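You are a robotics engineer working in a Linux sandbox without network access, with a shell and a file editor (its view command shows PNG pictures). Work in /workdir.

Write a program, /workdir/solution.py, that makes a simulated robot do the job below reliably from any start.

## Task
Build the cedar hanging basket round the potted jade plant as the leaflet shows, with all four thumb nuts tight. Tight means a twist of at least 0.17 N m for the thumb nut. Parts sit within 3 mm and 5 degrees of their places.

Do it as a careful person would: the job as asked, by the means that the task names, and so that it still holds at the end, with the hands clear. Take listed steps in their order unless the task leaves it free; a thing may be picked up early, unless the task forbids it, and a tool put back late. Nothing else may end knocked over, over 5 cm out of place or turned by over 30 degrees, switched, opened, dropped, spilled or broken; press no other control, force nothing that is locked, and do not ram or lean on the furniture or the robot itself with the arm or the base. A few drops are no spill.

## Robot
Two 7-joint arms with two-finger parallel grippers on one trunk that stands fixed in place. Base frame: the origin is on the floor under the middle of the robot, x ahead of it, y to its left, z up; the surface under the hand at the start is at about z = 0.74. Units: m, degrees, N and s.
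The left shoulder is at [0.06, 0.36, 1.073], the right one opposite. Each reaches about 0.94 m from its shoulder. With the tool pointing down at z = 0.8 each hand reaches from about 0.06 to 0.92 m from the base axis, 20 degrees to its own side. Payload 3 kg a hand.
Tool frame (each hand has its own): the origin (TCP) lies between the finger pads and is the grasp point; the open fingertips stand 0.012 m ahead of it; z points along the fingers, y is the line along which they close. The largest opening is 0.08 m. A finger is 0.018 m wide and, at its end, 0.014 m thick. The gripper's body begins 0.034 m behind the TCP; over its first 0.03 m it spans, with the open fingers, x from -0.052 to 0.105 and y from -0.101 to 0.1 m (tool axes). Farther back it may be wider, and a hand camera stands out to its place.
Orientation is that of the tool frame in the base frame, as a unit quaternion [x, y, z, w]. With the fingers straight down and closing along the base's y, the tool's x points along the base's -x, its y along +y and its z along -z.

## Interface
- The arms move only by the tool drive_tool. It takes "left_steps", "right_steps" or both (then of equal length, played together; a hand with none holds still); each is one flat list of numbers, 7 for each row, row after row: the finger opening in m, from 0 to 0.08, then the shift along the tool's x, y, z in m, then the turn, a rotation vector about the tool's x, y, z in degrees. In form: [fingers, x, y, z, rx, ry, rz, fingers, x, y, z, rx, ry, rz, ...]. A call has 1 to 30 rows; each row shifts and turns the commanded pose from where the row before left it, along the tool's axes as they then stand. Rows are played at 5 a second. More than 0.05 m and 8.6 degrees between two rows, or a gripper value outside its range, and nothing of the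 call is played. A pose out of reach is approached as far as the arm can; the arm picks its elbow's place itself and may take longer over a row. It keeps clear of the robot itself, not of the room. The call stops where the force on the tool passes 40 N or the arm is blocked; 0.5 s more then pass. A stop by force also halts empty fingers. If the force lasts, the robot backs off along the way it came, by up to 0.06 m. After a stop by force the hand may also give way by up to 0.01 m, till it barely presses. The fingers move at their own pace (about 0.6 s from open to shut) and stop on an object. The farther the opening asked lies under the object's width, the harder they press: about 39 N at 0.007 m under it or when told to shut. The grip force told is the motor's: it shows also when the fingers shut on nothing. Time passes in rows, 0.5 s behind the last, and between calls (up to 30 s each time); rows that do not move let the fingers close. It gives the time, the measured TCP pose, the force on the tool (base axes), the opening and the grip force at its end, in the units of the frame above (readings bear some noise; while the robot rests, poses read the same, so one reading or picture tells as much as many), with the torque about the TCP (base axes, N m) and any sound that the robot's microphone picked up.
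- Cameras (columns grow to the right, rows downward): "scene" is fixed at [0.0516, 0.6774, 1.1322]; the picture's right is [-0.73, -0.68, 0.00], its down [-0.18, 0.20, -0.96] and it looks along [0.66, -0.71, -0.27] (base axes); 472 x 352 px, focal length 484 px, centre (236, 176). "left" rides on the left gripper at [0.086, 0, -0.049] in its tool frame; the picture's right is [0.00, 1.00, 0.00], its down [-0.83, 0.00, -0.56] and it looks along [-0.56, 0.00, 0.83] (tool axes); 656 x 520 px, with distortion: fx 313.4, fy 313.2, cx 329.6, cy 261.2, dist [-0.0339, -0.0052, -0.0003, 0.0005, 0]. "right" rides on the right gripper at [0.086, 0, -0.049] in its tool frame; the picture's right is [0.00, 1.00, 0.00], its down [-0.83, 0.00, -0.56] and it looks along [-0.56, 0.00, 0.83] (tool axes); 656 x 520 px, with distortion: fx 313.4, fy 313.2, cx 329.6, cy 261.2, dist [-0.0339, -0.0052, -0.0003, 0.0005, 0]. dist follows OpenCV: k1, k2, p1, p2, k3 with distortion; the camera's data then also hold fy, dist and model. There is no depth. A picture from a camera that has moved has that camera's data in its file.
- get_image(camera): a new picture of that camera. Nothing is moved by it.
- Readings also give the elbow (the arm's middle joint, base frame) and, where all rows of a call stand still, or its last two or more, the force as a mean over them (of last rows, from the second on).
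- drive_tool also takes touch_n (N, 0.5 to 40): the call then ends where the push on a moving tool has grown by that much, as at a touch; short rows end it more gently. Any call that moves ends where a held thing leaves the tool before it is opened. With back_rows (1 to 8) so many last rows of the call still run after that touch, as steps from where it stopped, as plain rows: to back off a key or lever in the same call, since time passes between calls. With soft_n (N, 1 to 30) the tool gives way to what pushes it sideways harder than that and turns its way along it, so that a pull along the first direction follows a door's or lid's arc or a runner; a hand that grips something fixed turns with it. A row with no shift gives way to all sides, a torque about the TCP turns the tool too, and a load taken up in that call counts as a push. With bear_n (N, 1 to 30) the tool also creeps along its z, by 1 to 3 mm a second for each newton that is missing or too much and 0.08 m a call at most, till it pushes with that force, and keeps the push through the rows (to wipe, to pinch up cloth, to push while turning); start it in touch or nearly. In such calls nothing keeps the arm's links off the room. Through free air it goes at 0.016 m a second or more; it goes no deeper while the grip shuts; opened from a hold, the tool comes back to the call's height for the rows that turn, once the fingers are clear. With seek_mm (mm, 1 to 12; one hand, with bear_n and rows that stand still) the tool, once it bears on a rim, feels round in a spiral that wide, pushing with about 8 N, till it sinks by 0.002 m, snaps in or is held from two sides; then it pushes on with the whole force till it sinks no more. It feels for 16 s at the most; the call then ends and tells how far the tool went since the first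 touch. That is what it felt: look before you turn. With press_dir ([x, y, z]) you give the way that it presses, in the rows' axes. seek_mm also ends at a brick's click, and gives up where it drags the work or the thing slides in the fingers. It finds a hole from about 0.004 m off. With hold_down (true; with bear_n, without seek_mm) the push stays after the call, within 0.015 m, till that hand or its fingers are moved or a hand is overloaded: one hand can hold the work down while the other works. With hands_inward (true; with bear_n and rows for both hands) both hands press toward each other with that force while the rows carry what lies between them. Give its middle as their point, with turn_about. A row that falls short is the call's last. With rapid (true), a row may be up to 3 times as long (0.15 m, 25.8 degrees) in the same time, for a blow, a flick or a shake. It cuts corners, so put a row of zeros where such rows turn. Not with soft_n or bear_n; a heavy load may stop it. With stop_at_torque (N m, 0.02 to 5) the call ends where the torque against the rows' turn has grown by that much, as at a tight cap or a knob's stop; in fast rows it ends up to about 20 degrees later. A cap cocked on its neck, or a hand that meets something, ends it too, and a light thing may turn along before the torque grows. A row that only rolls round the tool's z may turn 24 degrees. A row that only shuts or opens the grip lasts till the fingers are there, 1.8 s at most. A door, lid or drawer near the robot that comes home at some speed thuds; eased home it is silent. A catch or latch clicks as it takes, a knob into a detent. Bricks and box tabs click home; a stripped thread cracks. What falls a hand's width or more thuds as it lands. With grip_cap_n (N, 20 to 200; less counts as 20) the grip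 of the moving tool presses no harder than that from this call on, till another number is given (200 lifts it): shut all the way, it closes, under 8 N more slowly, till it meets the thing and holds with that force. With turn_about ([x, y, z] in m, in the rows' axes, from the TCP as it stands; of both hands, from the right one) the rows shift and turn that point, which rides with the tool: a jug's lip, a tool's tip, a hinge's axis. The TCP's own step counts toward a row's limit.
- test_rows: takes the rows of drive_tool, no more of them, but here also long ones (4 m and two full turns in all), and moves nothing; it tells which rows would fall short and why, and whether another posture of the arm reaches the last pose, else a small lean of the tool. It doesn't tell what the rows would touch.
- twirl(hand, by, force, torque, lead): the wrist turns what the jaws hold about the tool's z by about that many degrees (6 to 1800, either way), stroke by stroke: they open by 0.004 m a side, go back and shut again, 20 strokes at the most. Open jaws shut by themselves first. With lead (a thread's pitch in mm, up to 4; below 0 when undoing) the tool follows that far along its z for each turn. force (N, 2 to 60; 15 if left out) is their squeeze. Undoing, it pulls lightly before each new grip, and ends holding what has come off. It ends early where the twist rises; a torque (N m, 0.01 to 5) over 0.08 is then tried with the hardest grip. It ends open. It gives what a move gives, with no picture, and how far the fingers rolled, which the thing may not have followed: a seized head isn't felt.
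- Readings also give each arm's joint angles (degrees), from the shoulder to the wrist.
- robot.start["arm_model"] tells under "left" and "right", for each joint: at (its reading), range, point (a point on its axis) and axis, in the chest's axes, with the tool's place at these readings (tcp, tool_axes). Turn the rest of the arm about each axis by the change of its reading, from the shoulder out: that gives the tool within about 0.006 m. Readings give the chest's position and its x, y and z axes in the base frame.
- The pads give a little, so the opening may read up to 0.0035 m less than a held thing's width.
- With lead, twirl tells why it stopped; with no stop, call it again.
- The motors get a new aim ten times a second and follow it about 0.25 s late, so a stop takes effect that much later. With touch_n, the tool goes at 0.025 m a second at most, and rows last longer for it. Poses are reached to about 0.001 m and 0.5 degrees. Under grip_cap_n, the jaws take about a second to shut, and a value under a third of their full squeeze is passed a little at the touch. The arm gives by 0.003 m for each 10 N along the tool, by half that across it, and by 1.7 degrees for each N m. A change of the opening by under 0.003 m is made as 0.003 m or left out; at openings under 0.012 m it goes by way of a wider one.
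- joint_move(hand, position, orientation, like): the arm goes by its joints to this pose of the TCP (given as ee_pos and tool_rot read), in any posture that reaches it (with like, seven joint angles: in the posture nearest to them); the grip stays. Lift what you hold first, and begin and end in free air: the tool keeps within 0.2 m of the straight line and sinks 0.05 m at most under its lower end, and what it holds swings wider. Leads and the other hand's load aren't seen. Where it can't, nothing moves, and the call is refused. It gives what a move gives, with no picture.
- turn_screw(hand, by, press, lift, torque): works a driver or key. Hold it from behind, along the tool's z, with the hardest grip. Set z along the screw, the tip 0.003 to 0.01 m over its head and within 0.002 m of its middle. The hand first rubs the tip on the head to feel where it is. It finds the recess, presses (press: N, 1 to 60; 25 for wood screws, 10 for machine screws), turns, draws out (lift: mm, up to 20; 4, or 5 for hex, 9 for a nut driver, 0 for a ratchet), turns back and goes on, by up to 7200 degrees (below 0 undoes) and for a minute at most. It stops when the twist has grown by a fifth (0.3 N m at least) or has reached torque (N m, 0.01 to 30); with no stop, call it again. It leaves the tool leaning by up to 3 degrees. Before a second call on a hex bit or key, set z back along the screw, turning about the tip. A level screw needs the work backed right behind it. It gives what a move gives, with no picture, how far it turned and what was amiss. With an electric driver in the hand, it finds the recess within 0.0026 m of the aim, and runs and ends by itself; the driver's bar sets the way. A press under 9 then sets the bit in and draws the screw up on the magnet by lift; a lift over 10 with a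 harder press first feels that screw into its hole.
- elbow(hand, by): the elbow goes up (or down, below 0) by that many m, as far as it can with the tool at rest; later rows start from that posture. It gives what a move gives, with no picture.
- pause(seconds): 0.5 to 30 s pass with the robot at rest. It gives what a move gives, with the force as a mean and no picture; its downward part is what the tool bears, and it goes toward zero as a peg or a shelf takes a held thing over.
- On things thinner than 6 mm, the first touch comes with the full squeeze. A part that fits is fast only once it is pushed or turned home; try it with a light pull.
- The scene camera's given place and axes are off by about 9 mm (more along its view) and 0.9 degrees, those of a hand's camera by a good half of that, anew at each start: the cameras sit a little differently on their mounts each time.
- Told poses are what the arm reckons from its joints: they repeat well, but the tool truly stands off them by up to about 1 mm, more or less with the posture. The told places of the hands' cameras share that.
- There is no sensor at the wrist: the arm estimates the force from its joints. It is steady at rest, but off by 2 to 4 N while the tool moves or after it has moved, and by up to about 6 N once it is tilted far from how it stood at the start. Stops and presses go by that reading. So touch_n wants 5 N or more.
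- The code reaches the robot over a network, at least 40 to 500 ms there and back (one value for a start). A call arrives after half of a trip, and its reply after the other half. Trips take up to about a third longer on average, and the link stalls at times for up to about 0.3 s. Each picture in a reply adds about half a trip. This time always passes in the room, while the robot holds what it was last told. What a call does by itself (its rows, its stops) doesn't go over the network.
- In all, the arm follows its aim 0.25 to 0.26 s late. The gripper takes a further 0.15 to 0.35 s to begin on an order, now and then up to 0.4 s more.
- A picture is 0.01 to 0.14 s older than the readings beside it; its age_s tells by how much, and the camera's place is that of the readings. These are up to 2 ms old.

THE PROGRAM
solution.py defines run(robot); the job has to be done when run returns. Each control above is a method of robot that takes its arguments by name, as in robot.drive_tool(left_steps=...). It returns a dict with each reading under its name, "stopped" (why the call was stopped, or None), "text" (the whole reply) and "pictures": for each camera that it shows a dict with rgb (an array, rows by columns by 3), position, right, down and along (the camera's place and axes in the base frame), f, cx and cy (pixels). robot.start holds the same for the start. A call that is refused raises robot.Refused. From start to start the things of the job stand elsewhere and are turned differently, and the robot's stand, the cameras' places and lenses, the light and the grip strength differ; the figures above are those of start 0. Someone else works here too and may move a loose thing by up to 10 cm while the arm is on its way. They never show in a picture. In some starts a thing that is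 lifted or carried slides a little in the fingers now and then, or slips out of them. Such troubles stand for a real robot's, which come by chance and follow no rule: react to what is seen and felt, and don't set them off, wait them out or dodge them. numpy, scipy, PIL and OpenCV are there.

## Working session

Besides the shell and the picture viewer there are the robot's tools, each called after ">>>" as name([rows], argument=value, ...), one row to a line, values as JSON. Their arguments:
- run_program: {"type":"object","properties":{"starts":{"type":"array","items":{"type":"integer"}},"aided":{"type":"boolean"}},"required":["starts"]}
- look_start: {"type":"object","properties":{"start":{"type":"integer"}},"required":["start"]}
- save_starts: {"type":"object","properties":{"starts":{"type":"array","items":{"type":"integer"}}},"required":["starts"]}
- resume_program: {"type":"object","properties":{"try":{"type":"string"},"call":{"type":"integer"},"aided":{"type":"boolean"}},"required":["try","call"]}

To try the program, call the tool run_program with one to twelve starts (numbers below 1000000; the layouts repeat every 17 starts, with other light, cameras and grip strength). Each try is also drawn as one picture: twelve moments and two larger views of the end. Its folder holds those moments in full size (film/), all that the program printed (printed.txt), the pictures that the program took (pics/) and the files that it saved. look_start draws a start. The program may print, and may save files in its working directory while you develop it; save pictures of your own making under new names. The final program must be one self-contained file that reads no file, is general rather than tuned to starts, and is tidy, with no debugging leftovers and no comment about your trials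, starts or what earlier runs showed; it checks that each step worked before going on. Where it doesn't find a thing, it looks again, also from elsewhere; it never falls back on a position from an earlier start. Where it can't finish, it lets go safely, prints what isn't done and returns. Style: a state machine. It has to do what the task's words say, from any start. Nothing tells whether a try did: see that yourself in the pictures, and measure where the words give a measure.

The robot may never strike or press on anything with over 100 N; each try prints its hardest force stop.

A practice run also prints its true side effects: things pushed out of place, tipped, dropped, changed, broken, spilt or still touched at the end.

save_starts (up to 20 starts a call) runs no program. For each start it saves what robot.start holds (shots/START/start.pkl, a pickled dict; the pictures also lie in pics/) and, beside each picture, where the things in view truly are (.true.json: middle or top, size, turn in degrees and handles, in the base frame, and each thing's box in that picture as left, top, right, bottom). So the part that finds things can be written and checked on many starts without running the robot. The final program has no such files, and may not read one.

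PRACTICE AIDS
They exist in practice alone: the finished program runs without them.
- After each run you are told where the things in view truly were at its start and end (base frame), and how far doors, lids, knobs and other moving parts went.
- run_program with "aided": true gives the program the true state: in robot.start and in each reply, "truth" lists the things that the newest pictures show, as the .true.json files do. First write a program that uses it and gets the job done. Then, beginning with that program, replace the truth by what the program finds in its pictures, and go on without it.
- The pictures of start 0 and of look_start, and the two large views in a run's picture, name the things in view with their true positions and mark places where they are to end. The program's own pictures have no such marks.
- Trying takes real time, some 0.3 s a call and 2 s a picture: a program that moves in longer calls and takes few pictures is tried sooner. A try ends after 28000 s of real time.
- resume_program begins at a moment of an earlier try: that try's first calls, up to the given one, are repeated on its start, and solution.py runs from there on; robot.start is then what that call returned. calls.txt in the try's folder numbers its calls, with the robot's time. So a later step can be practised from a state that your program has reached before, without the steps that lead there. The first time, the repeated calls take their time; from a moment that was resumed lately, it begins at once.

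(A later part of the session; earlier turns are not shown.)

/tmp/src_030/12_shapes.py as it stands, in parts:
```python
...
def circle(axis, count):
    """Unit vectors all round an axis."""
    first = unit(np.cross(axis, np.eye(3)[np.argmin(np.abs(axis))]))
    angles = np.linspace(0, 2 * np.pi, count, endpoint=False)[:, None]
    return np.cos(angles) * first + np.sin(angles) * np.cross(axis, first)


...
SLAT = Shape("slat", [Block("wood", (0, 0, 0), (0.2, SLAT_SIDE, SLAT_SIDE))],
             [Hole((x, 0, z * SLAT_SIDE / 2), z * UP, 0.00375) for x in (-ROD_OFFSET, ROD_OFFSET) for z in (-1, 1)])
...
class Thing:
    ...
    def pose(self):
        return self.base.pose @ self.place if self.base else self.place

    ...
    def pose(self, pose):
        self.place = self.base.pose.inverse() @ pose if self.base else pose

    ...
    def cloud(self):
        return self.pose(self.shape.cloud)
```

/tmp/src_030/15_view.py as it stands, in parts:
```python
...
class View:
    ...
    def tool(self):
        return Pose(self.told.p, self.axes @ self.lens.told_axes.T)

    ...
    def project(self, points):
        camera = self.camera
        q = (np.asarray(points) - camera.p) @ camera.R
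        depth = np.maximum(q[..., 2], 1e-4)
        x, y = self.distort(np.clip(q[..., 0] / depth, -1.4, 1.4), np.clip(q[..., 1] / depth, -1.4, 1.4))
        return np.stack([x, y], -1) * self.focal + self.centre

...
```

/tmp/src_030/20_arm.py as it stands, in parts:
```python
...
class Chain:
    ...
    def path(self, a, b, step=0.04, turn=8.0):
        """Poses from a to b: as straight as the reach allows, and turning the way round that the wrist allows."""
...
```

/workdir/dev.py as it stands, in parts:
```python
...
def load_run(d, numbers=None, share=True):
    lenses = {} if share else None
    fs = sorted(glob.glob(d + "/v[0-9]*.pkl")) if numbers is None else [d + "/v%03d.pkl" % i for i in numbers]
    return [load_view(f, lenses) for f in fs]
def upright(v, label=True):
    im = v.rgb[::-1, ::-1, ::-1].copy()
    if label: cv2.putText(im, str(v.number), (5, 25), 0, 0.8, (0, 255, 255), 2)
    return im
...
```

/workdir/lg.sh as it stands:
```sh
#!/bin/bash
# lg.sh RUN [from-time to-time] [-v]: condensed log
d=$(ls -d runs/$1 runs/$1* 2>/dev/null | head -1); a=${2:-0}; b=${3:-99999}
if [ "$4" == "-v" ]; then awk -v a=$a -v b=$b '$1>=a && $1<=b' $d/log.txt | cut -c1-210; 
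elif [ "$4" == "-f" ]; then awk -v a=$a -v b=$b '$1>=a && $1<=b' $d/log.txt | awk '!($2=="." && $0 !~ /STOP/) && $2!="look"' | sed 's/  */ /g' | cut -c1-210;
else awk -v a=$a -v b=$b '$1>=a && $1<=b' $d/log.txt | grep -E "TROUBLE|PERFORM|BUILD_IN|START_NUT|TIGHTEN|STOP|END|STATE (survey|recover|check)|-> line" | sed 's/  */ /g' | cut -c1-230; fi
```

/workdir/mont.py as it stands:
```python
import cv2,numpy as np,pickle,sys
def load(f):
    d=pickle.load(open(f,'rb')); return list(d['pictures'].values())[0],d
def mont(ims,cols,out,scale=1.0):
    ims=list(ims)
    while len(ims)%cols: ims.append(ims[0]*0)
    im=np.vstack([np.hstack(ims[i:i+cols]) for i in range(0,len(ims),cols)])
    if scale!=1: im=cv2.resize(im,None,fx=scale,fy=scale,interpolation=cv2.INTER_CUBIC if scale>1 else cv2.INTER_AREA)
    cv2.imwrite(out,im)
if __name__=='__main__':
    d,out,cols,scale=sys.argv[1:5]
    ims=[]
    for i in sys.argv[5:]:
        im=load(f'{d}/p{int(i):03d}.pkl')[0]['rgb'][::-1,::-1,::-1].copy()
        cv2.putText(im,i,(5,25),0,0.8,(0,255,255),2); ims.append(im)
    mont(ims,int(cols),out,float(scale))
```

>>> run_program(starts=[1,2,3,4], aided=true)

```text
start 1: the program ran to its end; ended at 1032 s after 589 calls; force stops 0; side effects: hb nut2 on the floor; picture: runs/030_start1/film.png
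truly, at the start (base frame, m): basket floor middle [0.721, -0.157, 0.793], turned -85.0 degrees; cedar slat middle [0.463, 0.208, 0.75], turned 103.0 degrees; cedar slat middle [0.653, 0.098, 0.75], turned 95.0 degrees; cedar slat middle [0.457, -0.036, 0.75], turned 95.0 degrees; cedar slat middle [0.712, 0.136, 0.75], turned -86.0 degrees; cedar slat middle [0.759, 0.108, 0.75], turned 91.0 degrees; cedar slat middle [0.83, 0.168, 0.75], turned -89.0 degrees; potted jade plant middle [0.572, -0.443, 0.818], turned -15.0 degrees; basket hanger middle [0.852, -0.456, 0.862], turned -38.0 degrees; thumb nut middle [0.536, -0.237, 0.748], turned 29.0 degrees; thumb nut middle [0.559, 0.052, 0.748], turned -101.0 degrees; thumb nut middle [0.54, -0.117, 0.748], turned 115.0 degrees; thumb nut middle [0.561, -0.064, 0.748], turned 5.0 degrees; young elephant ear middle [0.59, 0.461, 0.872], turned 0.0 degrees; young money tree middle [0.705, 0.46, 0.856], turned 0.0 degrees
truly, at the end (base frame, m): basket floor middle [0.511, -0.12, 0.793], turned -86.0 degrees; cedar slat middle [0.506, -0.039, 0.802], turned -176.0 degrees; cedar slat middle [0.591, -0.114, 0.782], turned 94.0 degrees; cedar slat middle [0.431, -0.126, 0.782], turned 94.0 degrees; cedar slat middle [0.517, -0.2, 0.802], turned -176.0 degrees; cedar slat middle [0.591, -0.113, 0.822], turned 94.0 degrees; cedar slat middle [0.431, -0.126, 0.822], turned -86.0 degrees; potted jade plant middle [0.511, -0.12, 0.83], turned -85.0 degrees; basket hanger middle [0.511, -0.12, 0.953], turned -86.0 degrees; thumb nut middle [0.597, -0.193, 0.849], turned 24.0 degrees; thumb nut middle [0.585, -0.034, 0.849], turned -98.0 degrees; thumb nut middle [0.571, 0.12, 0.748], turned 5.0 degrees; moss pole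 middle [0.645, 0.588, 0.857], turned -90.0 degrees; watering stake middle [0.585, 0.588, 0.808], turned -90.0 degrees; young elephant ear middle [0.59, 0.461, 0.872], turned 0.0 degrees; young money tree middle [0.705, 0.46, 0.856], turned 0.0 degrees
Trouble (stack the slats): the left hand was stopped: FORCED drop
Trouble (put the hanger on the rods): the right hand was stopped: FORCED drop
Trouble (put the hanger on the rods): the right hand was stopped: FORCED drop
Trouble (put the nuts on and tighten them): the left hand was stopped: FORCED drop
Trouble (find the parts): not found: nut
Trouble (find the parts): not found: nut
Not done: 2 x nut not built in
Not done: 2 x nut not tight

start 2: the program ran to its end; ended at 1002 s after 569 calls; force stops 21, the hardest at 60 N; side effects: hb slat4 is still touched; hb nut2 is still touched; picture: runs/030_start2/film.png
truly, at the start (base frame, m): basket floor middle [0.75, -0.13, 0.793], turned -90.0 degrees; cedar slat middle [0.402, 0.013, 0.75], turned 8.0 degrees; cedar slat middle [0.617, 0.137, 0.75], turned -86.0 degrees; cedar slat middle [0.682, 0.102, 0.75], turned -95.0 degrees; cedar slat middle [0.731, 0.135, 0.75], turned -88.0 degrees; cedar slat middle [0.784, 0.122, 0.75], turned -97.0 degrees; cedar slat middle [0.839, 0.143, 0.75], turned -92.0 degrees; potted jade plant middle [0.606, -0.461, 0.818], turned -125.0 degrees; basket hanger middle [0.894, -0.456, 0.862], turned 18.0 degrees; thumb nut middle [0.597, -0.062, 0.748], turned -79.0 degrees; thumb nut middle [0.74, -0.343, 0.748], turned -21.0 degrees; thumb nut middle [0.622, 0.002, 0.748], turned -3.0 degrees; thumb nut middle [0.77, -0.281, 0.748], turned 43.0 degrees; young elephant ear middle [0.59, 0.461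, 0.872], turned 0.0 degrees; young money tree middle [0.705, 0.46, 0.856], turned 0.0 degrees; nursery pack middle [0.705, 0.47, 0.777], turned -90.0 degrees
truly, at the end (base frame, m): basket floor middle [0.583, -0.101, 0.793], turned -95.0 degrees; cedar slat middle [0.504, -0.093, 0.782], turned 85.0 degrees; cedar slat middle [0.59, -0.022, 0.802], turned 175.0 degrees; cedar slat middle [0.662, -0.109, 0.782], turned -95.0 degrees; cedar slat middle [0.575, -0.18, 0.802], turned 174.0 degrees; cedar slat middle [0.662, -0.107, 0.822], turned -96.0 degrees; cedar slat middle [0.504, -0.093, 0.822], turned -95.0 degrees; potted jade plant middle [0.583, -0.102, 0.83], turned -94.0 degrees; basket hanger middle [0.583, -0.102, 0.954], turned 85.0 degrees; thumb nut middle [0.541, 0.088, 0.748], turned -78.0 degrees; thumb nut middle [0.655, -0.188, 0.849], turned 4.0 degrees; thumb nut middle [0.666, -0.037, 0.849], turned -25.0 degrees; thumb nut middle [0.77, -0.281, 0.748], turned 43.0 degrees; leaflet middle [0.981, -0.046, 0.873], turned -92.0 degrees
its limit at 40 N (the readings are from after the stop); the commanded pose is now the measured one
Trouble (free the hands): the left hand was stopped: stopped in row 5 (left hand): the force on the tool passed its limit at 57 N (the readings are from after the stop); the commanded pose is now the measured one
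Trouble (free the hands): the left hand was stopped: stopped in row 5 (left hand): the force on the tool passed its limit at 43 N (the readings are from after the stop); the commanded pose is now the measured one
Trouble (free the hands): the left hand was stopped: stopped in row 5 (left hand): the force on the tool passed its limit at 60 N (the readings are from after the stop); the commanded pose is now the measured one
Trouble (free the hands): the left hand was stopped: stopped in row 5 (left hand): the force on the tool passed its limit at 40 N (the readings are from after the stop); the commanded pose is now the measured one
Trouble (free the hands): the left hand was stopped: stopped in row 5 (left hand): the force on the tool passed its limit at 40 N (the readings are from after the stop); the commanded pose is now the measured one
Trouble (free the hands): the left hand was stopped: stopped in row 5 (left hand): the force on the tool passed its limit at 40 N (the readings are from after the stop); the commanded pose is now the measured one
Trouble (free the hands): the left hand was stopped: stopped in row 5 (left hand): the force on the tool passed its limit at 43 N (the readings are from after the stop); the commanded pose is now the measured one
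Trouble (free the hands): the left hand was stopped: stopped in row 5 (left hand): the force on the tool passed its limit at 40 N (the readings are from after the stop); the commanded pose is now the measured one
Trouble (free the hands): the left hand was stopped: stopped in row 5 (left hand): the force on the tool passed its limit at 57 N (the readings are from after the stop); the commanded pose is now the measured one
Trouble (free the hands): the left hand was stopped: stopped in row 5 (left hand): the force on the tool passed its limit at 40 N (the readings are from after the stop); the commanded pose is now the measured one
Not done: 2 x nut not built in
Not done: 3 x nut not tight
Trouble (stand clear): the left hand was stopped: stopped in row 5 (left hand): the force on the tool passed its limit at 46 N (the readings are from after the stop); the commanded pose is now the measured one

start 3: the program ran to its end; ended at 616 s after 325 calls; force stops 0; side effects: none; picture: runs/030_start3/film.png
truly, at the start (base frame, m): basket floor middle [0.706, -0.125, 0.793], turned -96.0 degrees; cedar slat middle [0.478, 0.128, 0.75], turned 157.0 degrees; cedar slat middle [0.629, 0.177, 0.75], turned -94.0 degrees; cedar slat middle [0.688, 0.117, 0.75], turned -90.0 degrees; cedar slat middle [0.75, 0.132, 0.75], turned -91.0 degrees; cedar slat middle [0.793, 0.105, 0.75], turned 89.0 degrees; cedar slat middle [0.835, 0.127, 0.75], turned -89.0 degrees; potted jade plant middle [0.485, -0.338, 0.818], turned -8.0 degrees; basket hanger middle [0.776, -0.48, 0.862], turned -179.0 degrees; thumb nut middle [0.524, -0.087, 0.748], turned 22.0 degrees; thumb nut middle [0.791, -0.271, 0.748], turned -96.0 degrees; thumb nut middle [0.829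, -0.349, 0.748], turned 143.0 degrees; thumb nut middle [0.522, -0.205, 0.748], turned 18.0 degrees; young elephant ear middle [0.59, 0.461, 0.872], turned 0.0 degrees; young money tree middle [0.705, 0.46, 0.856], turned 0.0 degrees; nursery pack middle [0.705, 0.47, 0.777], turned -90.0 degrees
truly, at the end (base frame, m): basket floor middle [0.475, -0.044, 0.793], turned -90.0 degrees; cedar slat middle [0.395, -0.043, 0.782], turned 90.0 degrees; cedar slat middle [0.475, 0.036, 0.802], turned 179.0 degrees; cedar slat middle [0.555, -0.045, 0.782], turned -90.0 degrees; cedar slat middle [0.474, -0.124, 0.802], turned 180.0 degrees; cedar slat middle [0.555, -0.044, 0.822], turned 90.0 degrees; cedar slat middle [0.391, -0.209, 0.84], turned -180.0 degrees; potted jade plant middle [0.485, -0.338, 0.818], turned -8.0 degrees; basket hanger middle [0.776, -0.48, 0.862], turned -179.0 degrees; thumb nut middle [0.51, 0.18, 0.748], turned 22.0 degrees; thumb nut middle [0.791, -0.271, 0.748], turned -96.0 degrees; thumb nut middle [0.829, -0.349, 0.748], turned 143.0 degrees; thumb nut middle [0.391, 0.09, 0.748], turned 18.0 degrees; moss pole middle [0.645, 0.588, 0.857], turned -90.0 degrees; watering stake middle [0.585, 0.588, 0.808], turned -90.0 degrees; young elephant ear middle [0.59, 0.461, 0.872], turned 0.0 degrees
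Trouble (bring the basket's floor within reach): the left hand was stopped: FORCED drop
Trouble (stack the slats): the left hand was stopped: FORCED drop
Trouble (turn fallen parts the right way up): the slat is not where it should be
Trouble (find the parts): no clear way for the right hand
Trouble (find the parts): no clear way for the right hand
Trouble (find the parts): no clear way for the right hand
Trouble (find the parts): no clear way for the right hand
Trouble (find the parts): no clear way for the right hand
Trouble (find the parts): no clear way for the right hand
Trouble (find the parts): no clear way for the right hand
Trouble (find the parts): no clear way for the right hand
Trouble (find the parts): no clear way for the right hand
Trouble (find the parts): no clear way for the right hand
Trouble (find the parts): no clear way for the right hand
Trouble (find the parts): no clear way for the right hand
Trouble (find the parts): no clear way for the right hand
Trouble (find the parts): no clear way for the right hand
Trouble (find the parts): no clear way for the right hand
Trouble (find the parts): no clear way for the right hand
Trouble (find the parts): no clear way for the right hand
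Trouble (find the parts): no clear way for the right hand
Trouble (find the parts): no clear way for the right hand
Trouble (find the parts): no clear way for the right hand
Trouble (find the parts): no clear way for the right hand
Trouble (find the parts): no clear way for the right hand
Not done: 1 x slat not built in
Not done: 1 x plant not built in
Not done: 1 x hanger not built in
Not done: 4 x nut not built in
Not done: 4 x nut not tight
Trouble (stand clear): no clear way for the right hand

start 4: the program ran to its end; ended at 955 s after 498 calls; force stops 0; side effects: none; picture: runs/030_start4/film.png
truly, at the start (base frame, m): basket floor middle [0.721, -0.159, 0.793], turned -89.0 degrees; cedar slat middle [0.391, 0.066, 0.75], turned -92.0 degrees; cedar slat middle [0.511, 0.12, 0.75], turned 110.0 degrees; cedar slat middle [0.609, 0.091, 0.75], turned 89.0 degrees; cedar slat middle [0.715, 0.173, 0.75], turned -85.0 degrees; cedar slat middle [0.78, 0.155, 0.75], turned -82.0 degrees; cedar slat middle [0.835, 0.127, 0.75], turned -89.0 degrees; potted jade plant middle [0.596, -0.378, 0.818], turned 115.0 degrees; basket hanger middle [0.891, -0.41, 0.862], turned 166.0 degrees; thumb nut middle [0.583, -0.279, 0.748], turned 96.0 degrees; thumb nut middle [0.583, -0.196, 0.748], turned -65.0 degrees; thumb nut middle [0.495, -0.067, 0.748], turned 133.0 degrees; thumb nut middle [0.551, -0.031, 0.748], turned -62.0 degrees; young elephant ear middle [0.59, 0.461, 0.872], turned 0.0 degrees; young money tree middle [0.705, 0.46, 0.856], turned 0.0 degrees; nursery pack middle [0.705, 0.47, 0.777], turned -90.0 degrees
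truly, at the end (base frame, m): basket floor middle [0.55, -0.119, 0.793], turned -90.0 degrees; cedar slat middle [0.47, -0.119, 0.782], turned -90.0 degrees; cedar slat middle [0.549, -0.039, 0.802], turned -180.0 degrees; cedar slat middle [0.63, -0.119, 0.782], turned 90.0 degrees; cedar slat middle [0.55, -0.199, 0.802], turned -180.0 degrees; cedar slat middle [0.469, -0.119, 0.822], turned -90.0 degrees; cedar slat middle [0.63, -0.119, 0.822], turned -90.0 degrees; potted jade plant middle [0.549, -0.118, 0.83], turned 91.0 degrees; basket hanger middle [0.556, -0.144, 0.953], turned 91.0 degrees; thumb nut middle [0.583, -0.279, 0.748], turned 96.0 degrees; thumb nut middle [0.42, -0.27, 0.748], turned -64.0 degrees; thumb nut middle [0.48, 0.031, 0.748], turned 133.0 degrees; thumb nut middle [0.69, 0.0, 0.748], turned -62.0 degrees; moss pole middle [0.645, 0.588, 0.857], turned -90.0 degrees; watering stake middle [0.585, 0.588, 0.808], turned -90.0 degrees; young elephant ear middle [0.59, 0.461, 0.872], turned 0.0 degrees
Trouble (bring the basket's floor within reach): the right hand was stopped: FORCED drop
Trouble (stack the slats): the slat has slid in the hand
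Trouble (stack the slats): the slat has slid in the hand
Trouble (set the plant in the ring): the right hand was stopped: FORCED drop
Trouble (put the hanger on the rods): the right hand was stopped: FORCED drop
Trouble (find the parts): not found: hanger
Trouble (find the parts): not found: hanger
Not done: 1 x hanger not built in
Not done: 4 x nut not built in
Not done: 4 x nut not tight
```

```bash
cd /workdir; for s in 1 2; do echo == $s; ./lg.sh 030_start$s | grep -vE "line_up|STATE" | awk '/FORCED|TROUBLE/{p=3} {if(p>0||/TUG/){print prev; p--}; prev=$0}' | cut -c1-170 | head -36; done
```

```text
== 1
 245.4 BUILD_IN left BUILD slat [0.6536 0.098 0.7489] yaw 95 -> [ 0.5913 -0.113 0.7816] yaw 95 open 0.032
 276.8 . 160 l [ 0.5909 -0.1091 0.7867] yaw -85.3 tilt 15.0 F [-2.4 0.1 1. ] Tz -0.08 w 0.0195 g38 q [ 38 57 9 71 -19 64 -32] el 0.02 STOP FORCED drop 
 280.3 BUILD_IN left BUILD slat [0.4633 0.2082 0.7489] yaw 103 -> [ 0.5046 -0.0387 0.8009] yaw -175 open 0.032
 390.8 BUILD_IN left BUILD slat [0.8039 0.1678 0.749 ] yaw 91 -> [ 0.4312 -0.1252 0.8211] yaw 95 open 0.032
 411.3 . 240 l [ 0.3385 -0.0917 0.8618] yaw -85.3 tilt 14.8 F [-2.3 0.5 -1.2] Tz 0.06 w 0.0 g26 q [ 44 22 16 121 -16 52 -14] el 0.03 STOP FORCED drop 
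 480.1 PERFORM right CARRY slat [ 0.3157 -0.0199 0.7489] yaw 94 -> [0.39 0.12 0.7489] yaw 94 open 0.032
 588.8 BUILD_IN right BUILD hanger [ 0.853 -0.4575 0.7389] yaw 142 -> [ 0.5111 -0.1193 0.8314] yaw 95 open 0.030
 609.1 . 357 r [ 0.6854 -0.1043 1.1705] yaw 94.5 tilt 11.4 F [1.7 0.8 0.1] Tz 0.12 w 0.0 g28 q [ 26 26 0 68 -10 90 -69] el 0.00 STOP FORCED drop 
 683.2 BUILD_IN right BUILD hanger [ 0.7335 -0.0931 0.7389] yaw 92 -> [ 0.5118 -0.1191 0.8314] yaw 95 open 0.030
 705.5 . 408 r [ 0.5113 -0.1192 1.0948] yaw 94.8 tilt 0.3 F [-0.1 0.2 0.2] Tz -0.01 w 0.0 g29 q [ 28 -7 0 124 0 64 -66] el -0.00 STOP FORCED drop 
 775.6 START_NUT right BUILD nut [ 0.4198 -0.3009 0.7469] yaw -0 -> [ 0.5977 -0.1927 0.8424] yaw -3 open 0.035
 845.9 START_NUT left BUILD nut [0.4807 0.0598 0.7469] yaw -0 -> [ 0.4245 -0.0458 0.8417] yaw 19 open 0.035
 867.9 . 502 l [ 0.4267 -0.0469 0.8662] yaw -41.1 tilt 14.0 F [-0.1 1.7 -1.1] Tz 0.20 w 0.0 g28 q [ 76 18 -25 137 20 14 -6] el -0.05 STOP FORCED drop 
 941.9 TROUBLE not found: nut | survey:2316
 1017.9 TROUBLE not found: nut | survey:2316
== 2
 259.9 BUILD_IN left BUILD slat [0.7309 0.1351 0.75 ] yaw 92 -> [ 0.5172 -0.2202 0.8023] yaw 4 open 0.032
 287.1 . 154 l [ 0.5216 -0.2203 0.8585] yaw -175.5 tilt 15.5 F [-2. 0.7 -1. ] Tz -0.05 w 0.0 g21 q [ 44 46 12 85 -31 45 -103] el 0.03 STOP FORCED drop 
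 287.1 TROUBLE the slat has slid in the hand | slats:2350 build:2346 build_in:2102 <genexpr>:2102 enter:2078 watch:1935
 359.8 BUILD_IN left BUILD slat [0.7838 0.122 0.75 ] yaw 82 -> [ 0.5908 -0.133 0.8224] yaw 95 open 0.032
 461.7 BUILD_IN right BUILD plant [ 0.6065 -0.4608 0.74 ] yaw -119 -> [ 0.5111 -0.1401 0.752 ] yaw -85 open 0.040
 490.4 . 265 r [ 0.5128 -0.1386 0.9662] yaw 4.4 tilt 0.6 F [-0.8 1.1 -1.1] Tz -0.09 w 0.0 g21 q [ 25 1 1 134 1 45 21] el -0.00 STOP FORCED drop 
 490.4 TROUBLE the plant has slid in the hand | plant:2353 build:2346 build_in:2102 <genexpr>:2102 enter:2078 watch:1935
 564.1 PERFORM right BUILD plant [ 0.514 -0.1391 0.7532] yaw -85 -> [0.42 0.15 0.74] yaw -85 open 0.040
 655.4 BUILD_IN right BUILD hanger [ 0.8105 -0.4505 0.74 ] yaw 18 -> [ 0.5111 -0.1397 0.8316] yaw 95 open 0.030
 675.4 . 373 r [ 0.5284 -0.3483 1.0224] yaw 94.8 tilt 0.2 F [-1.2 1.7 -0.9] Tz -0.15 w 0.0 g23 q [ 5 -10 -3 138 -1 52 -93] el -0.00 STOP FORCED drop 
 745.0 BUILD_IN right BUILD hanger [ 0.5558 -0.3602 0.74 ] yaw 87 -> [ 0.5109 -0.1396 0.8316] yaw 95 open 0.030
 770.9 . 425 r [ 0.5112 -0.1395 1.0935] yaw 94.5 tilt 0.6 F [-0.4 2. -2.1] Tz -0.10 w 0.0 g21 q [ -3 -10 28 125 6 64 -73] el 0.02 STOP FORCED drop 
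 843.8 START_NUT right BUILD nut [ 0.7403 -0.3416 0.748 ] yaw -0 -> [ 0.5968 -0.2131 0.8426] yaw 35 open 0.035
 882.8 START_NUT left BUILD nut [0.6216 0.0031 0.748 ] yaw 0 -> [ 0.5839 -0.0533 0.8427] yaw -0 open 0.035
 911.7 . 505 l [ 0.5848 -0.0545 0.8678] yaw -120.3 tilt 20.0 F [ 0.4 -0.3 -1.2] Tz 0.16 w 0.0238 g29 q [ 29 35 6 100 23 46 -102] el 0.02 STOP FORCED drop 
 917.6 . 509 l [ 0.6619 -0.0331 0.846 ] yaw -120.2 tilt 20.1 F [-0.1 1.7 3.6] Tz 0.26 w 0.0235 g30 q [ 25 46 6 84 20 52 -104] el 0.01 STOP stopped in row 3 (left hand): t
 917.6 TROUBLE the left hand was stopped: stopped in row 3 (left hand): the force on the tool passed its limit at 40 N (the readings are from after the stop); the command
 921.8 . 512 l [ 0.66 -0.0329 0.8458] yaw -120.2 tilt 20.1 F [-0.4 -0.1 0.6] Tz 0.23 w 0.0235 g29 q [ 24 46 6 85 20 52 -104] el 0.02 STOP stopped in row 5 (left hand): th
 921.8 TROUBLE the left hand was stopped: stopped in row 5 (left hand): the force on the tool passed its limit at 40 N (the readings are from after the stop); the command
 926.1 . 515 l [ 0.6623 -0.034 0.8449] yaw -120.6 tilt 20.4 F [-4.4 2.4 5.4] Tz 0.21 w 0.0235 g29 q [ 24 46 7 84 20 51 -104] el 0.02 STOP stopped in row 5 (left hand): th
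 926.1 TROUBLE the left hand was stopped: stopped in row 5 (left hand): the force on the tool passed its limit at 40 N (the readings are from after the stop); the command
 930.3 . 518 l [ 0.6628 -0.0334 0.8447] yaw -120.6 tilt 20.5 F [-1.8 1. 1.8] Tz 0.25 w 0.0235 g29 q [ 23 47 8 84 19 51 -104] el 0.02 STOP stopped in row 5 (left hand): th
 930.3 TROUBLE the left hand was stopped: stopped in row 5 (left hand): the force on the tool passed its limit at 40 N (the readings are from after the stop); the command
 934.4 . 521 l [ 0.6628 -0.0339 0.8459] yaw -120.5 tilt 20.4 F [-0.7 1.4 3.2] Tz 0.30 w 0.0235 g29 q [ 23 47 8 84 19 51 -104] el 0.02 STOP stopped in row 5 (left hand): t
 934.4 TROUBLE the left hand was stopped: stopped in row 5 (left hand): the force on the tool passed its limit at 40 N (the readings are from after the stop); the command
 938.6 . 524 l [ 0.6616 -0.034 0.8445] yaw -120.4 tilt 20.5 F [-0.7 1.4 2.4] Tz 0.20 w 0.0235 g29 q [ 23 47 8 84 19 51 -104] el 0.02 STOP stopped in row 5 (left hand): th
 938.6 TROUBLE the left hand was stopped: stopped in row 5 (left hand): the force on the tool passed its limit at 40 N (the readings are from after the stop); the command
 942.7 . 527 l [ 0.6605 -0.0353 0.8456] yaw -120.3 tilt 20.3 F [-1.9 -0.2 0.1] Tz 0.20 w 0.0235 g29 q [ 23 46 8 84 18 51 -103] el 0.02 STOP stopped in row 4 (left hand): 
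 942.7 TROUBLE the left hand was stopped: stopped in row 4 (left hand): the force on the tool passed its limit at 40 N (the readings are from after the stop); the command
 946.9 . 530 l [ 0.6611 -0.0347 0.8454] yaw -120.2 tilt 20.3 F [-0.2 -0.1 0.6] Tz 0.17 w 0.0235 g29 q [ 23 47 9 84 18 51 -103] el 0.02 STOP stopped in row 5 (left hand): 
 946.9 TROUBLE the left hand was stopped: stopped in row 5 (left hand): the force on the tool passed its limit at 40 N (the readings are from after the stop); the command
 951.2 . 533 l [ 0.6631 -0.0341 0.8445] yaw -120.6 tilt 20.7 F [-4.4 1.4 5.5] Tz 0.32 w 0.0235 g29 q [ 22 47 10 84 18 50 -104] el 0.02 STOP stopped in row 5 (left hand): 
 951.2 TROUBLE the left hand was stopped: stopped in row 5 (left hand): the force on the tool passed its limit at 45 N (the readings are from after the stop); the command
 955.3 . 536 l [ 0.6634 -0.0335 0.8462] yaw -120.6 tilt 20.0 F [-1.5 0.1 1. ] Tz 0.19 w 0.0235 g29 q [ 22 47 10 84 17 51 -103] el 0.02 STOP stopped in row 4 (left hand): 
 955.3 TROUBLE the left hand was stopped: stopped in row 4 (left hand): the force on the tool passed its limit at 40 N (the readings are from after the stop); the command
 959.8 . 539 l [ 0.6649 -0.0337 0.8444] yaw -120.6 tilt 20.5 F [-3.3 -0.1 5.3] Tz 0.19 w 0.0238 g28 q [ 21 47 11 84 17 51 -103] el 0.03 STOP stopped in row 5 (left hand):
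```

```bash
cd /workdir; ./lg.sh 030_start2 882 922 -v | sed 's/  */ /g; s/ q \[.*el [-0-9.]*//' | cut -c1-150; ./lg.sh 030_start1 845 870 -v | sed 's/  */ /g; s/ q \[.*el [-0-9.]*//' | cut -c1-150 | tail -22
```

```text
 882.8 . 487 r [ 0.5975 -0.2131 0.917 ] yaw 134.6 tilt 25.7 F [-1.5 0.9 -1.3] Tz -0.18 w 0.0352 g0 
 882.8 look 185 right
 882.8 fit nut [185] 0.71/82 by [0.1 0.3 0. ] [ 0.4 0.3 -0. ] ERR [ 0.4 1.1 -0.4] yaw 20.6 tilt 0.9/0
 882.8 fit nut [185] 0.71/82 by [-0. 0. -0.] [ 0. -0. 0.] ERR [ 0.4 1.1 -0.4] yaw 20.6 tilt 0.9/0
 882.8 STATE nuts call 488
 882.8 STATE nuts call 488
 882.8 START_NUT left BUILD nut [0.6216 0.0031 0.748 ] yaw 0 -> [ 0.5839 -0.0533 0.8427] yaw -0 open 0.035
 888.4 . 489 r [ 0.5386 -0.5002 1.1402] yaw -0.1 tilt 0.0 F [-0.5 1.6 -1.8] Tz -0.05 w 0.0352 g0 
 892.8 . 490 l [0.6218 0.0038 0.8163] yaw -120.0 tilt 19.9 F [-2.5 -0.5 0.4] Tz 0.20 w 0.0354 g0 
 894.0 . 491 l [0.6216 0.0036 0.8168] yaw -119.9 tilt 20.0 F [-0.9 -1.2 -0.6] Tz 0.11 w 0.0354 g0 
 894.0 look 186 left
 894.0 fit nut [186] 0.99/81 by [ 0.6 -0.9 0. ] [0. 0. 0.] ERR [0.2 0.2 0. ] yaw 3.0 tilt 0.0/0
 894.0 fit nut [186] 0.99/81 by [-0. -0.1 -0.1] [ 0. 0. -0.] ERR [ 0.2 0.2 -0.1] yaw 3.0 tilt 0.0/0
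 894.0 fit nut [186] 0.99/81 by [-0. -0. -0.] [ 0. 0. -0.] ERR [ 0.2 0.1 -0.1] yaw 3.0 tilt 0.0/0
 898.1 . 493 l [0.6221 0.002 0.7571] yaw -120.0 tilt 19.9 F [-1.8 -0.7 0. ] Tz 0.27 w 0.0354 g0 
 898.1 look 187 left
 898.1 fit nut [187] 0.73/70 by [-0.3 0.2 0.3] [ 0. 0. -0.] ERR [-0.2 0.4 0.2] yaw 3.0 tilt 0.0/0
 898.1 fit nut [186, 187] 0.86/151 by [0.4 0.2 0.1] [ 0. 0. -0.] ERR [0.2 0.6 0.3] yaw 3.0 tilt 0.0/0
 899.6 . 495 l [0.6221 0.002 0.7571] yaw -120.0 tilt 19.9 F [-1.8 -0.7 0. ] Tz 0.26 w 0.0242 g29 
 901.8 . 496 l [0.6221 0.0014 0.7768] yaw -120.0 tilt 19.9 F [-1. 0. -2.1] Tz 0.14 w 0.0242 g29 
 901.8 look 188 left
 901.8 fit nut held 0.88/34 by [ 0. -0. 0.] [-0. -0. 0.] ERR [ 0.4 -0.1 0. ] yaw 3.1 tilt 0.1/0
 901.8 fit nut held 0.74/35 by [0.4 0.5 8.3] [-1.2 0.7 0.1] ERR [0.7 0.4 0.2] yaw 3.1 tilt 1.4/0
 901.8 fit nut held 0.00/57 by [0. 0. 0.] [0. 0. 0.] ERR [ 0.4 -0.1 -16. ] yaw 3.1 tilt 0.1/0
 901.8 LINE_UP 
 904.1 . 498 l [ 0.6517 -0.0471 0.8789] yaw -120.5 tilt 20.3 F [-0.2 -0.3 -0.5] Tz 0.04 w 0.0242 g29 
 904.1 look 189 left
 904.1 fit nut held 0.32/22 by [0.9 1.4 3.8] [ 4.2 -2.5 0. ] ERR [0.8 1.7 3.9] yaw 3.5 tilt 4.5/0
 904.1 fit nut held 0.71/34 by [0.4 0.8 8.2] [-0.7 0.5 -0. ] ERR [0.4 1.1 0.4] yaw 3.6 tilt 1.3/0
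 904.1 fit nut held 0.00/70 by [-3. -3.2 -2.8] [-5.4 3.8 -0.2] ERR [ -3.1 -2.9 -18.6] yaw 3.2 tilt 7.0/0
 904.1 fit floor [189] 0.67/199 by [ 0.4 -1.1 0.3] [ 0. 0. -0.2] ERR [0.1 0.3 0.5] yaw -0.5 tilt 0.0/0
 904.1 fit floor [189] 0.94/50 by [-0.3 -0.3 -0.1] [0. 0. 0.] ERR [-0.2 -0. 0.4] yaw -0.5 tilt 0.0/0
 906.8 . 500 l [ 0.5842 -0.0574 0.8674] yaw -120.3 tilt 18.7 F [-0.8 0. -1.1] Tz 0.27 w 0.0242 g30 
 906.8 look 190 left
 906.8 fit nut held 0.76/34 by [-0. -0.2 -0.1] [ 0.6 -0.3 0. ] ERR [0.9 0.9 0.9] yaw 2.7 tilt 1.0/1
 906.8 fit nut held 0.76/34 by [0.4 0.6 8.2] [ 0.3 -0.2 0.1] ERR [1.4 1.6 1.1] yaw 2.8 tilt 0.7/1
 906.8 fit nut held 0.22/59 by [ 0.9 1.1 -3.5] [ 3.9 -2.4 0. ] ERR [ 1.9 2.1 -18.6] yaw 2.7 tilt 4.9/1
 906.8 fit floor [190] 0.67/212 by [-0. 0.1 0.1] [ 0. 0. -0.2] ERR [-0.2 0.1 0.5] yaw -0.6 tilt 0.0/0
 906.8 fit floor [189, 190] 0.87/104 by [0.5 0.2 0.1] [0. 0. 0.2] ERR [0.3 0.3 0.6] yaw -0.4 tilt 0.0/0
 908.9 . 502 l [ 0.584 -0.0557 0.8676] yaw -120.3 tilt 20.0 F [-0.5 -0.1 -1.1] Tz 0.29 w 0.0242 g30 
 908.9 look 191 left
 908.9 fit nut held 0.82/34 by [-0. -0.1 -0. ] [ 0.2 -0.2 0. ] ERR [0.6 0.3 1. ] yaw 2.8 tilt 0.1/0
 908.9 fit nut held 0.00/15 by [0.2 0.9 3.1] [ 5.1 -2.9 -0. ] ERR [ 0.8 1.3 -3.8] yaw 2.6 tilt 5.6/0
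 908.9 fit nut held 0.13/46 by [-0.2 -0.4 -3. ] [-0.1 0. 0. ] ERR [ 0.4 -0. -17.9] yaw 2.8 tilt 0.4/0
 908.9 fit floor [191] 0.61/211 by [-0.1 -0. -0.1] [ 0. 0. -0.2] ERR [0.2 0.3 0.5] yaw -0.6 tilt 0.0/0
 908.9 fit floor [189, 191] 0.79/104 by [1. 0.4 0.3] [0. 0. 0.3] ERR [1.2 0.7 0.8] yaw -0.3 tilt 0.0/0
 911.7 . 505 l [ 0.5848 -0.0545 0.8678] yaw -120.3 tilt 20.0 F [ 0.4 -0.3 -1.2] Tz 0.16 w 0.0238 g29 STOP FORCED drop 
 911.7 TROUBLE the left hand was stopped: FORCED drop | nuts:2365 start_nut:2154 line_up:2057 go:1118
 911.7 STATE recover call 505
 912.7 . 506 l [ 0.5847 -0.0544 0.8678] yaw -120.2 tilt 20.0 F [ 0.1 -0.2 -1.2] Tz 0.17 w 0.0238 g29 
 912.7 PUT_AWAY 
 914.5 . 507 l [ 0.5843 -0.0547 0.8855] yaw -120.2 tilt 20.1 F [-2. -0.9 -6.6] Tz 0.12 w 0.0231 g29 
 916.5 . 508 l [ 0.6595 -0.03 0.884 ] yaw -120.2 tilt 20.1 F [-1.3 0.4 -0.9] Tz 0.20 w 0.0231 g29 
 917.6 . 509 l [ 0.6619 -0.0331 0.846 ] yaw -120.2 tilt 20.1 F [-0.1 1.7 3.6] Tz 0.26 w 0.0235 g30 STOP stopped in row 3 (left hand): the force on the
 917.6 TROUBLE the left hand was stopped: stopped in row 3 (left hand): the force on the tool passed its limit at 40 N (the readings are from after th
 917.6 STATE recover call 509
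 918.6 . 510 l [ 0.6618 -0.0331 0.8459] yaw -120.2 tilt 20.0 F [0.8 1.3 2.8] Tz 0.26 w 0.0235 g29 
 918.6 PUT_AWAY 
 920.4 . 511 l [ 0.6608 -0.0331 0.8652] yaw -120.2 tilt 20.2 F [-0.4 0.8 -1.2] Tz 0.24 w 0.0235 g29 
 921.8 . 512 l [ 0.66 -0.0329 0.8458] yaw -120.2 tilt 20.1 F [-0.4 -0.1 0.6] Tz 0.23 w 0.0235 g29 STOP stopped in row 5 (left hand): the force on the 
 921.8 TROUBLE the left hand was stopped: stopped in row 5 (left hand): the force on the tool passed its limit at 40 N (the readings are from after th
 921.8 STATE recover call 512
 860.3 fit nut held 0.76/33 by [-0.5 0.5 8.1] [0.2 0.1 0. ] ERR [-1.3 0.5 0. ] yaw 65.9 tilt 0.7/1
 860.3 fit nut held 0.09/70 by [-0.3 0.4 -2.4] [ 1. 1.1 -0.1] ERR [ -1.1 0.3 -18.5] yaw 65.9 tilt 1.9/1
 860.3 fit floor [185] 0.66/194 by [ 1. -0.3 0.5] [0. 0. 0.1] ERR [ 0.2 0. -0.2] yaw 0.4 tilt 0.0/0
 860.3 fit floor [185] 0.86/50 by [ 0.3 -0.9 -0.2] [ 0. 0. -0.1] ERR [ 0.4 -0.9 -0.4] yaw 0.2 tilt 0.0/0
 863.0 . 497 l [ 0.4267 -0.0471 0.8664] yaw -41.1 tilt 14.1 F [-0.7 0.8 -1.5] Tz 0.25 w 0.0242 g37 
 863.0 look 186 left
 863.0 fit nut held 0.85/33 by [-0.1 0. 0. ] [-0. -0.1 0. ] ERR [-1.1 0.4 0.2] yaw 66.1 tilt 0.4/1
 863.0 fit nut held 0.85/33 by [-0.4 0.3 8.1] [-0.1 -0.1 -0. ] ERR [-1.4 0.7 0.3] yaw 66.0 tilt 0.4/1
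 863.0 fit nut held 0.20/65 by [-1.6 1.5 -3.4] [3.9 4.4 0.1] ERR [ -2.6 1.9 -19.3] yaw 66.2 tilt 6.1/1
 863.0 fit floor [186] 0.62/207 by [-0.4 1.3 0.4] [0. 0. 0.2] ERR [ 0. 0.4 -0.1] yaw 0.4 tilt 0.0/0
 863.0 fit floor [185, 186] 0.79/102 by [ 0.1 -0.5 -0.2] [ 0. 0. -0.2] ERR [ 0.1 -0.1 -0.2] yaw 0.3 tilt 0.0/0
 865.1 . 499 l [ 0.4256 -0.0469 0.8665] yaw -41.1 tilt 14.1 F [-1. 1.4 -1.5] Tz 0.25 w 0.0242 g37 
 865.1 look 187 left
 865.1 fit nut held 0.85/33 by [-0.1 0. 0. ] [0. 0. 0.] ERR [-1.2 0.6 0.3] yaw 66.1 tilt 0.4/1
 865.1 fit nut held 0.85/33 by [-0.4 0.3 8.1] [-0. -0. 0.] ERR [-1.6 0.9 0.5] yaw 66.1 tilt 0.4/1
 865.1 fit nut held 0.12/65 by [-1.1 0.3 -3. ] [ 1.9 2.6 -0.1] ERR [ -2.2 0.9 -18.7] yaw 66.0 tilt 3.4/1
 865.1 fit floor [187] 0.64/207 by [0. 0.2 0.1] [0. 0. 0.2] ERR [ 0.1 0.2 -0.1] yaw 0.5 tilt 0.0/0
 865.1 fit floor [185, 187] 0.84/102 by [ 0.2 -0.6 -0.2] [ 0. 0. -0.2] ERR [ 0.3 -0.4 -0.3] yaw 0.3 tilt 0.0/0
 867.9 . 502 l [ 0.4267 -0.0469 0.8662] yaw -41.1 tilt 14.0 F [-0.1 1.7 -1.1] Tz 0.20 w 0.0 g28 STOP FORCED drop 
 867.9 TROUBLE the left hand was stopped: FORCED drop | nuts:2365 start_nut:2154 line_up:2057 go:1118
 867.9 STATE recover call 502
 868.9 . 503 l [ 0.4267 -0.0469 0.8663] yaw -41.1 tilt 14.0 F [-0.2 1.7 -1.1] Tz 0.21 w 0.0 g27 
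```

```bash
cd /workdir; ./lg.sh 030_start3 | grep -vE "line_up" | awk '/FORCED/{p=1} p' | cut -c1-200 | head -16;  ./lg.sh 030_start3 | grep -m1 -B3 "no clear" | head -1 | cut -c1-50; grep -n -m1 "not where" runs/030_start3/log.txt; awk '/not where/{print NR; exit}' runs/030_start3/log.txt | xargs -I{} sh -c 'sed -n "$(({}-12)),$(({}+24))p" runs/030_start3/log.txt' | sed 's/  */ /g' | cut -c1-170; grep -c "seek\|felt" runs/0{26,27,28,29,30}*/log.txt | grep -v ":0"
```

```text
 109.8 . 53 l [0.391 0.0896 0.7768] yaw -59.8 tilt 13.7 F [-1.2 0.1 -1.1] Tz -0.15 w 0.0 g24 q [ 21 22 14 155 -8 -9 -19] el 0.06 STOP FORCED drop 
 109.8 TROUBLE the left hand was stopped: FORCED drop | site:2338 perform:2014 set_down:1995 travel:1902 follow_route:1892 go:1118
 109.8 STATE recover call 53
 114.2 STATE survey call 56
 178.4 PERFORM left BUILD nut [ 0.5247 -0.087 0.7479] yaw -0 -> [0.51 0.18 0.7479] yaw -0 open 0.035
 219.6 PERFORM right SLIDE floor [ 0.7067 -0.1251 0.7399] yaw 84 -> [ 0.51 -0.08 0.7399] yaw 90 open 0.032
 245.1 BUILD_IN left BUILD slat [0.6882 0.1174 0.7499] yaw 90 -> [ 0.5899 -0.0804 0.781 ] yaw 90 open 0.032
 280.7 BUILD_IN right BUILD slat [0.4786 0.1279 0.7499] yaw 157 -> [ 0.4299 -0.0793 0.7812] yaw 90 open 0.032
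 320.2 BUILD_IN left BUILD slat [0.6289 0.177 0.7499] yaw 86 -> [ 0.5103 -0.0003 0.8013] yaw -0 open 0.032
 355.1 BUILD_IN left BUILD slat [0.7509 0.1319 0.7499] yaw 89 -> [ 0.5094 -0.1598 0.8014] yaw -0 open 0.032
 392.2 PERFORM left RAKE slat [0.7933 0.1053 0.7499] yaw 88 -> [0.7633 0.1061 0.7499] yaw 88 open 0.060
 407.7 BUILD_IN left BUILD slat [0.7587 0.1026 0.7497] yaw 99 -> [ 0.5897 -0.0803 0.8214] yaw 90 open 0.032
 437.8 PERFORM left RAKE slat [0.8355 0.1276 0.7499] yaw 90 -> [0.7855 0.1272 0.7499] yaw 90 open 0.060
 452.3 BUILD_IN left BUILD slat [0.7754 0.1386 0.7493] yaw 69 -> [ 0.43 -0.0795 0.8213] yaw 90 open 0.032
 473.6 . 252 l [ 0.3497 -0.0753 0.878 ] yaw -90.0 tilt 14.6 F [ 0.6 0.7 -1.7] Tz -0.08 w 0.0 g24 q [ 37 20 21 123 -18 53 -19] el 0.04 STOP FORCED drop 
 473.6 STATE recover call 252
 612.1 TROUBLE the slat is not where it should be 
671:  612.1 TROUBLE the slat is not where it should be | upright:2331 perform:2013 _take2:2521 take:1972 reach_for:1947 recognise:1916
 612.1 fit slat [] 0.00/0 by [0. 0. 0.] [0. 0. 0.] ERR [-77.4 -57.2 -90.1] yaw 35.3 tilt 90.0/90
 612.1 fit slat [] 0.00/0 by [0. 0. 0.] [0. 0. 0.] ERR [-67.6 -50.3 -90.1] yaw 35.3 tilt 90.0/90
 612.1 fit slat [] 0.00/0 by [0. 0. 0.] [0. 0. 0.] ERR [-57.8 -43.3 -90.1] yaw 35.3 tilt 90.0/90
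 612.1 fit slat [] 0.00/0 by [0. 0. 0.] [0. 0. 0.] ERR [-48. -36.4 -90.1] yaw 35.3 tilt 90.0/90
 612.1 fit slat [] 0.00/0 by [0. 0. 0.] [0. 0. 0.] ERR [-38.2 -29.5 -90.1] yaw 35.3 tilt 90.0/90
 612.1 fit slat [] 0.00/0 by [0. 0. 0.] [0. 0. 0.] ERR [-28.4 -22.5 -90.1] yaw 35.3 tilt 90.0/90
 612.1 fit slat [] 0.00/0 by [0. 0. 0.] [0. 0. 0.] ERR [-18.6 -15.6 -90.1] yaw 35.3 tilt 90.0/90
 612.1 fit slat [] 0.00/0 by [0. 0. 0.] [0. 0. 0.] ERR [ -8.9 -8.6 -90.1] yaw 35.3 tilt 90.0/90
 612.1 fit slat [] 0.00/0 by [0. 0. 0.] [0. 0. 0.] ERR [ 0.9 -1.7 -90.1] yaw 35.3 tilt 90.0/90
 612.1 fit slat [] 0.00/0 by [0. 0. 0.] [0. 0. 0.] ERR [ 10.7 5.2 -90.1] yaw 35.3 tilt 90.0/90
 612.1 fit slat [] 0.00/0 by [0. 0. 0.] [0. 0. 0.] ERR [ 20.5 12.2 -90.1] yaw 35.3 tilt 90.0/90
 612.1 fit slat [118] 0.21/34 by [-8.5 10.4 -0.5] [ 1.6 6.4 -10.3] ERR [ -9.7 -10.2 -0.5] yaw -19.1 tilt 90.1/90
 612.1 TROUBLE the slat is not where it should be | upright:2331 perform:2013 _take2:2521 take:1972 reach_for:1947 recognise:1916
 612.1 STATE recover call 323
 614.0 . 324 r [ 0.3925 -0.217 1.0041] yaw 94.1 tilt 59.8 F [-0.3 -1.3 -0.8] Tz -0.32 w 0.0528 g0 q [ 5 -21 -7 160 64 69 -135] el -0.01 
 615.6 . 325 r [ 0.3925 -0.2177 1.0448] yaw 94.1 tilt 59.8 F [-0.8 -0.2 -2. ] Tz -0.25 w 0.0528 g0 q [ 5 -26 -7 158 61 72 -129] el -0.02 
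 615.6 STATE survey call 325
 615.6 TROUBLE no clear way for the right hand | survey:2306 look_round:2294 travel:1901 park:1896 follow_route:1887 route:1461
 615.6 floor [ 0.4747 -0.0433 0.7397] 90 0 
 615.6 slat [ 0.5554 -0.0444 0.7817] 90 0 built
 615.6 slat [0.475 0.0362 0.8017] -0 0 built
 615.6 slat [ 0.3954 -0.0424 0.7817] 90 0 built
 615.6 slat [ 0.4737 -0.1238 0.8017] -0 0 built
 615.6 slat [ 0.5549 -0.0441 0.8217] 90 0 built
 615.6 plant [ 0.4853 -0.3378 0.7399] -16 0 
 615.6 hanger [ 0.7756 -0.4805 0.7399] 0 0 
 615.6 nut [0.51 0.1806 0.7479] -0 0 
 615.6 nut [0.3914 0.0906 0.7479] 0 0 
 615.6 nut [ 0.7911 -0.2707 0.7479] -0 0 
 615.6 nut [ 0.8289 -0.3492 0.7479] -0 0 
 615.6 slat [ 0.3919 -0.2107 0.8399] 35 90 
 615.6 STATE recover call 325
 615.6 STATE survey call 325
 615.6 TROUBLE no clear way for the right hand | survey:2306 look_round:2294 travel:1901 park:1896 follow_route:1887 route:1461
 615.6 floor [ 0.4747 -0.0433 0.7397] 90 0 
 615.6 slat [ 0.5554 -0.0444 0.7817] 90 0 built
 615.6 slat [0.475 0.0362 0.8017] -0 0 built
```

```bash
cd /workdir; ./lg.sh 030_start3 474 612.2 | grep -vE "line_up" | cut -c1-200; python3 - <<'E'
import sys; sys.path.insert(0,'/workdir')
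from dev import *
V=load_run("runs/030_start3",[116,117,118])
ims=[upright(v) for v in V[1:]]
v=V[-1]; s=[t for t in v.world if t.shape is SLAT and t.loose][0]
im=v.rgb[...,::-1].copy()
for p in v.project(s.cloud[::3]): cv2.circle(im,tuple(int(x) for x in p),1,(0,255,255),-1)
ims.append(im[::-1,::-1].copy())
mont(ims,3,"v/m.png"); print(v.tool.p,v.tool.yaw,v.tool.tilt,s.pose.p,s.pose.R,[ (t["centre"],t["yaw"],t["tilt"]) for t in v.truth if "slat" in t["name"]])
E
grep -h -c "bear_n\|seek" runs/0{28,29,30}*/calls.txt | tr '\n' ' '
```

```text
 478.0 STATE survey call 255
 541.6 PERFORM left TUG floor [ 0.5101 -0.0797 0.7393] yaw 90 -> [ 0.4748 -0.0443 0.7393] yaw 90 open 0.035
 568.9 PERFORM right CARRY slat [ 0.3302 -0.0775 0.7499] yaw 92 -> [ 0.39 -0.21 0.8399] yaw 32 open 0.036
 604.4 . 318 r [ 0.3964 -0.2099 0.9252] yaw -179.6 tilt 44.6 F [0. 1.1 2.2] Tz 0.24 w 0.0198 g32 q [ 16 9 2 131 12 84 -169] el -0.00 STOP stopped in row 5 (right hand): the force on the tool changed b
 607.9 PERFORM right CARRY slat [ 0.3919 -0.2107 0.8399] yaw 35 -> [ 0.6 -0.21 0.7499] yaw 180 open 0.045
 612.1 TROUBLE the slat is not where it should be | upright:2331 perform:2013 _take2:2521 take:1972 reach_for:1947 recognise:1916
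 612.1 STATE recover call 323
[ 0.3927 -0.2171  0.9848] -85.7269939378995 120.14835057960934 [ 0.3919 -0.2107  0.8399] [[ 0.      0.9978  0.0661]
 [ 0.      0.0661 -0.9978]
 [-1.      0.     -0.    ]] [([0.395, -0.043, 0.782], 90.0, 0), ([0.475, 0.036, 0.802], 179.0, 0), ([0.555, -0.045, 0.782], -90.0, 0), ([0.474, -0.124, 0.802], 180.0, 0), ([0.555, -0.044, 0.822], 90.0, 0), ([0.391, -0.209, 0.84], -180.0, 90)]
0 0 0 0 0 0 0 0 0 0 0 
```

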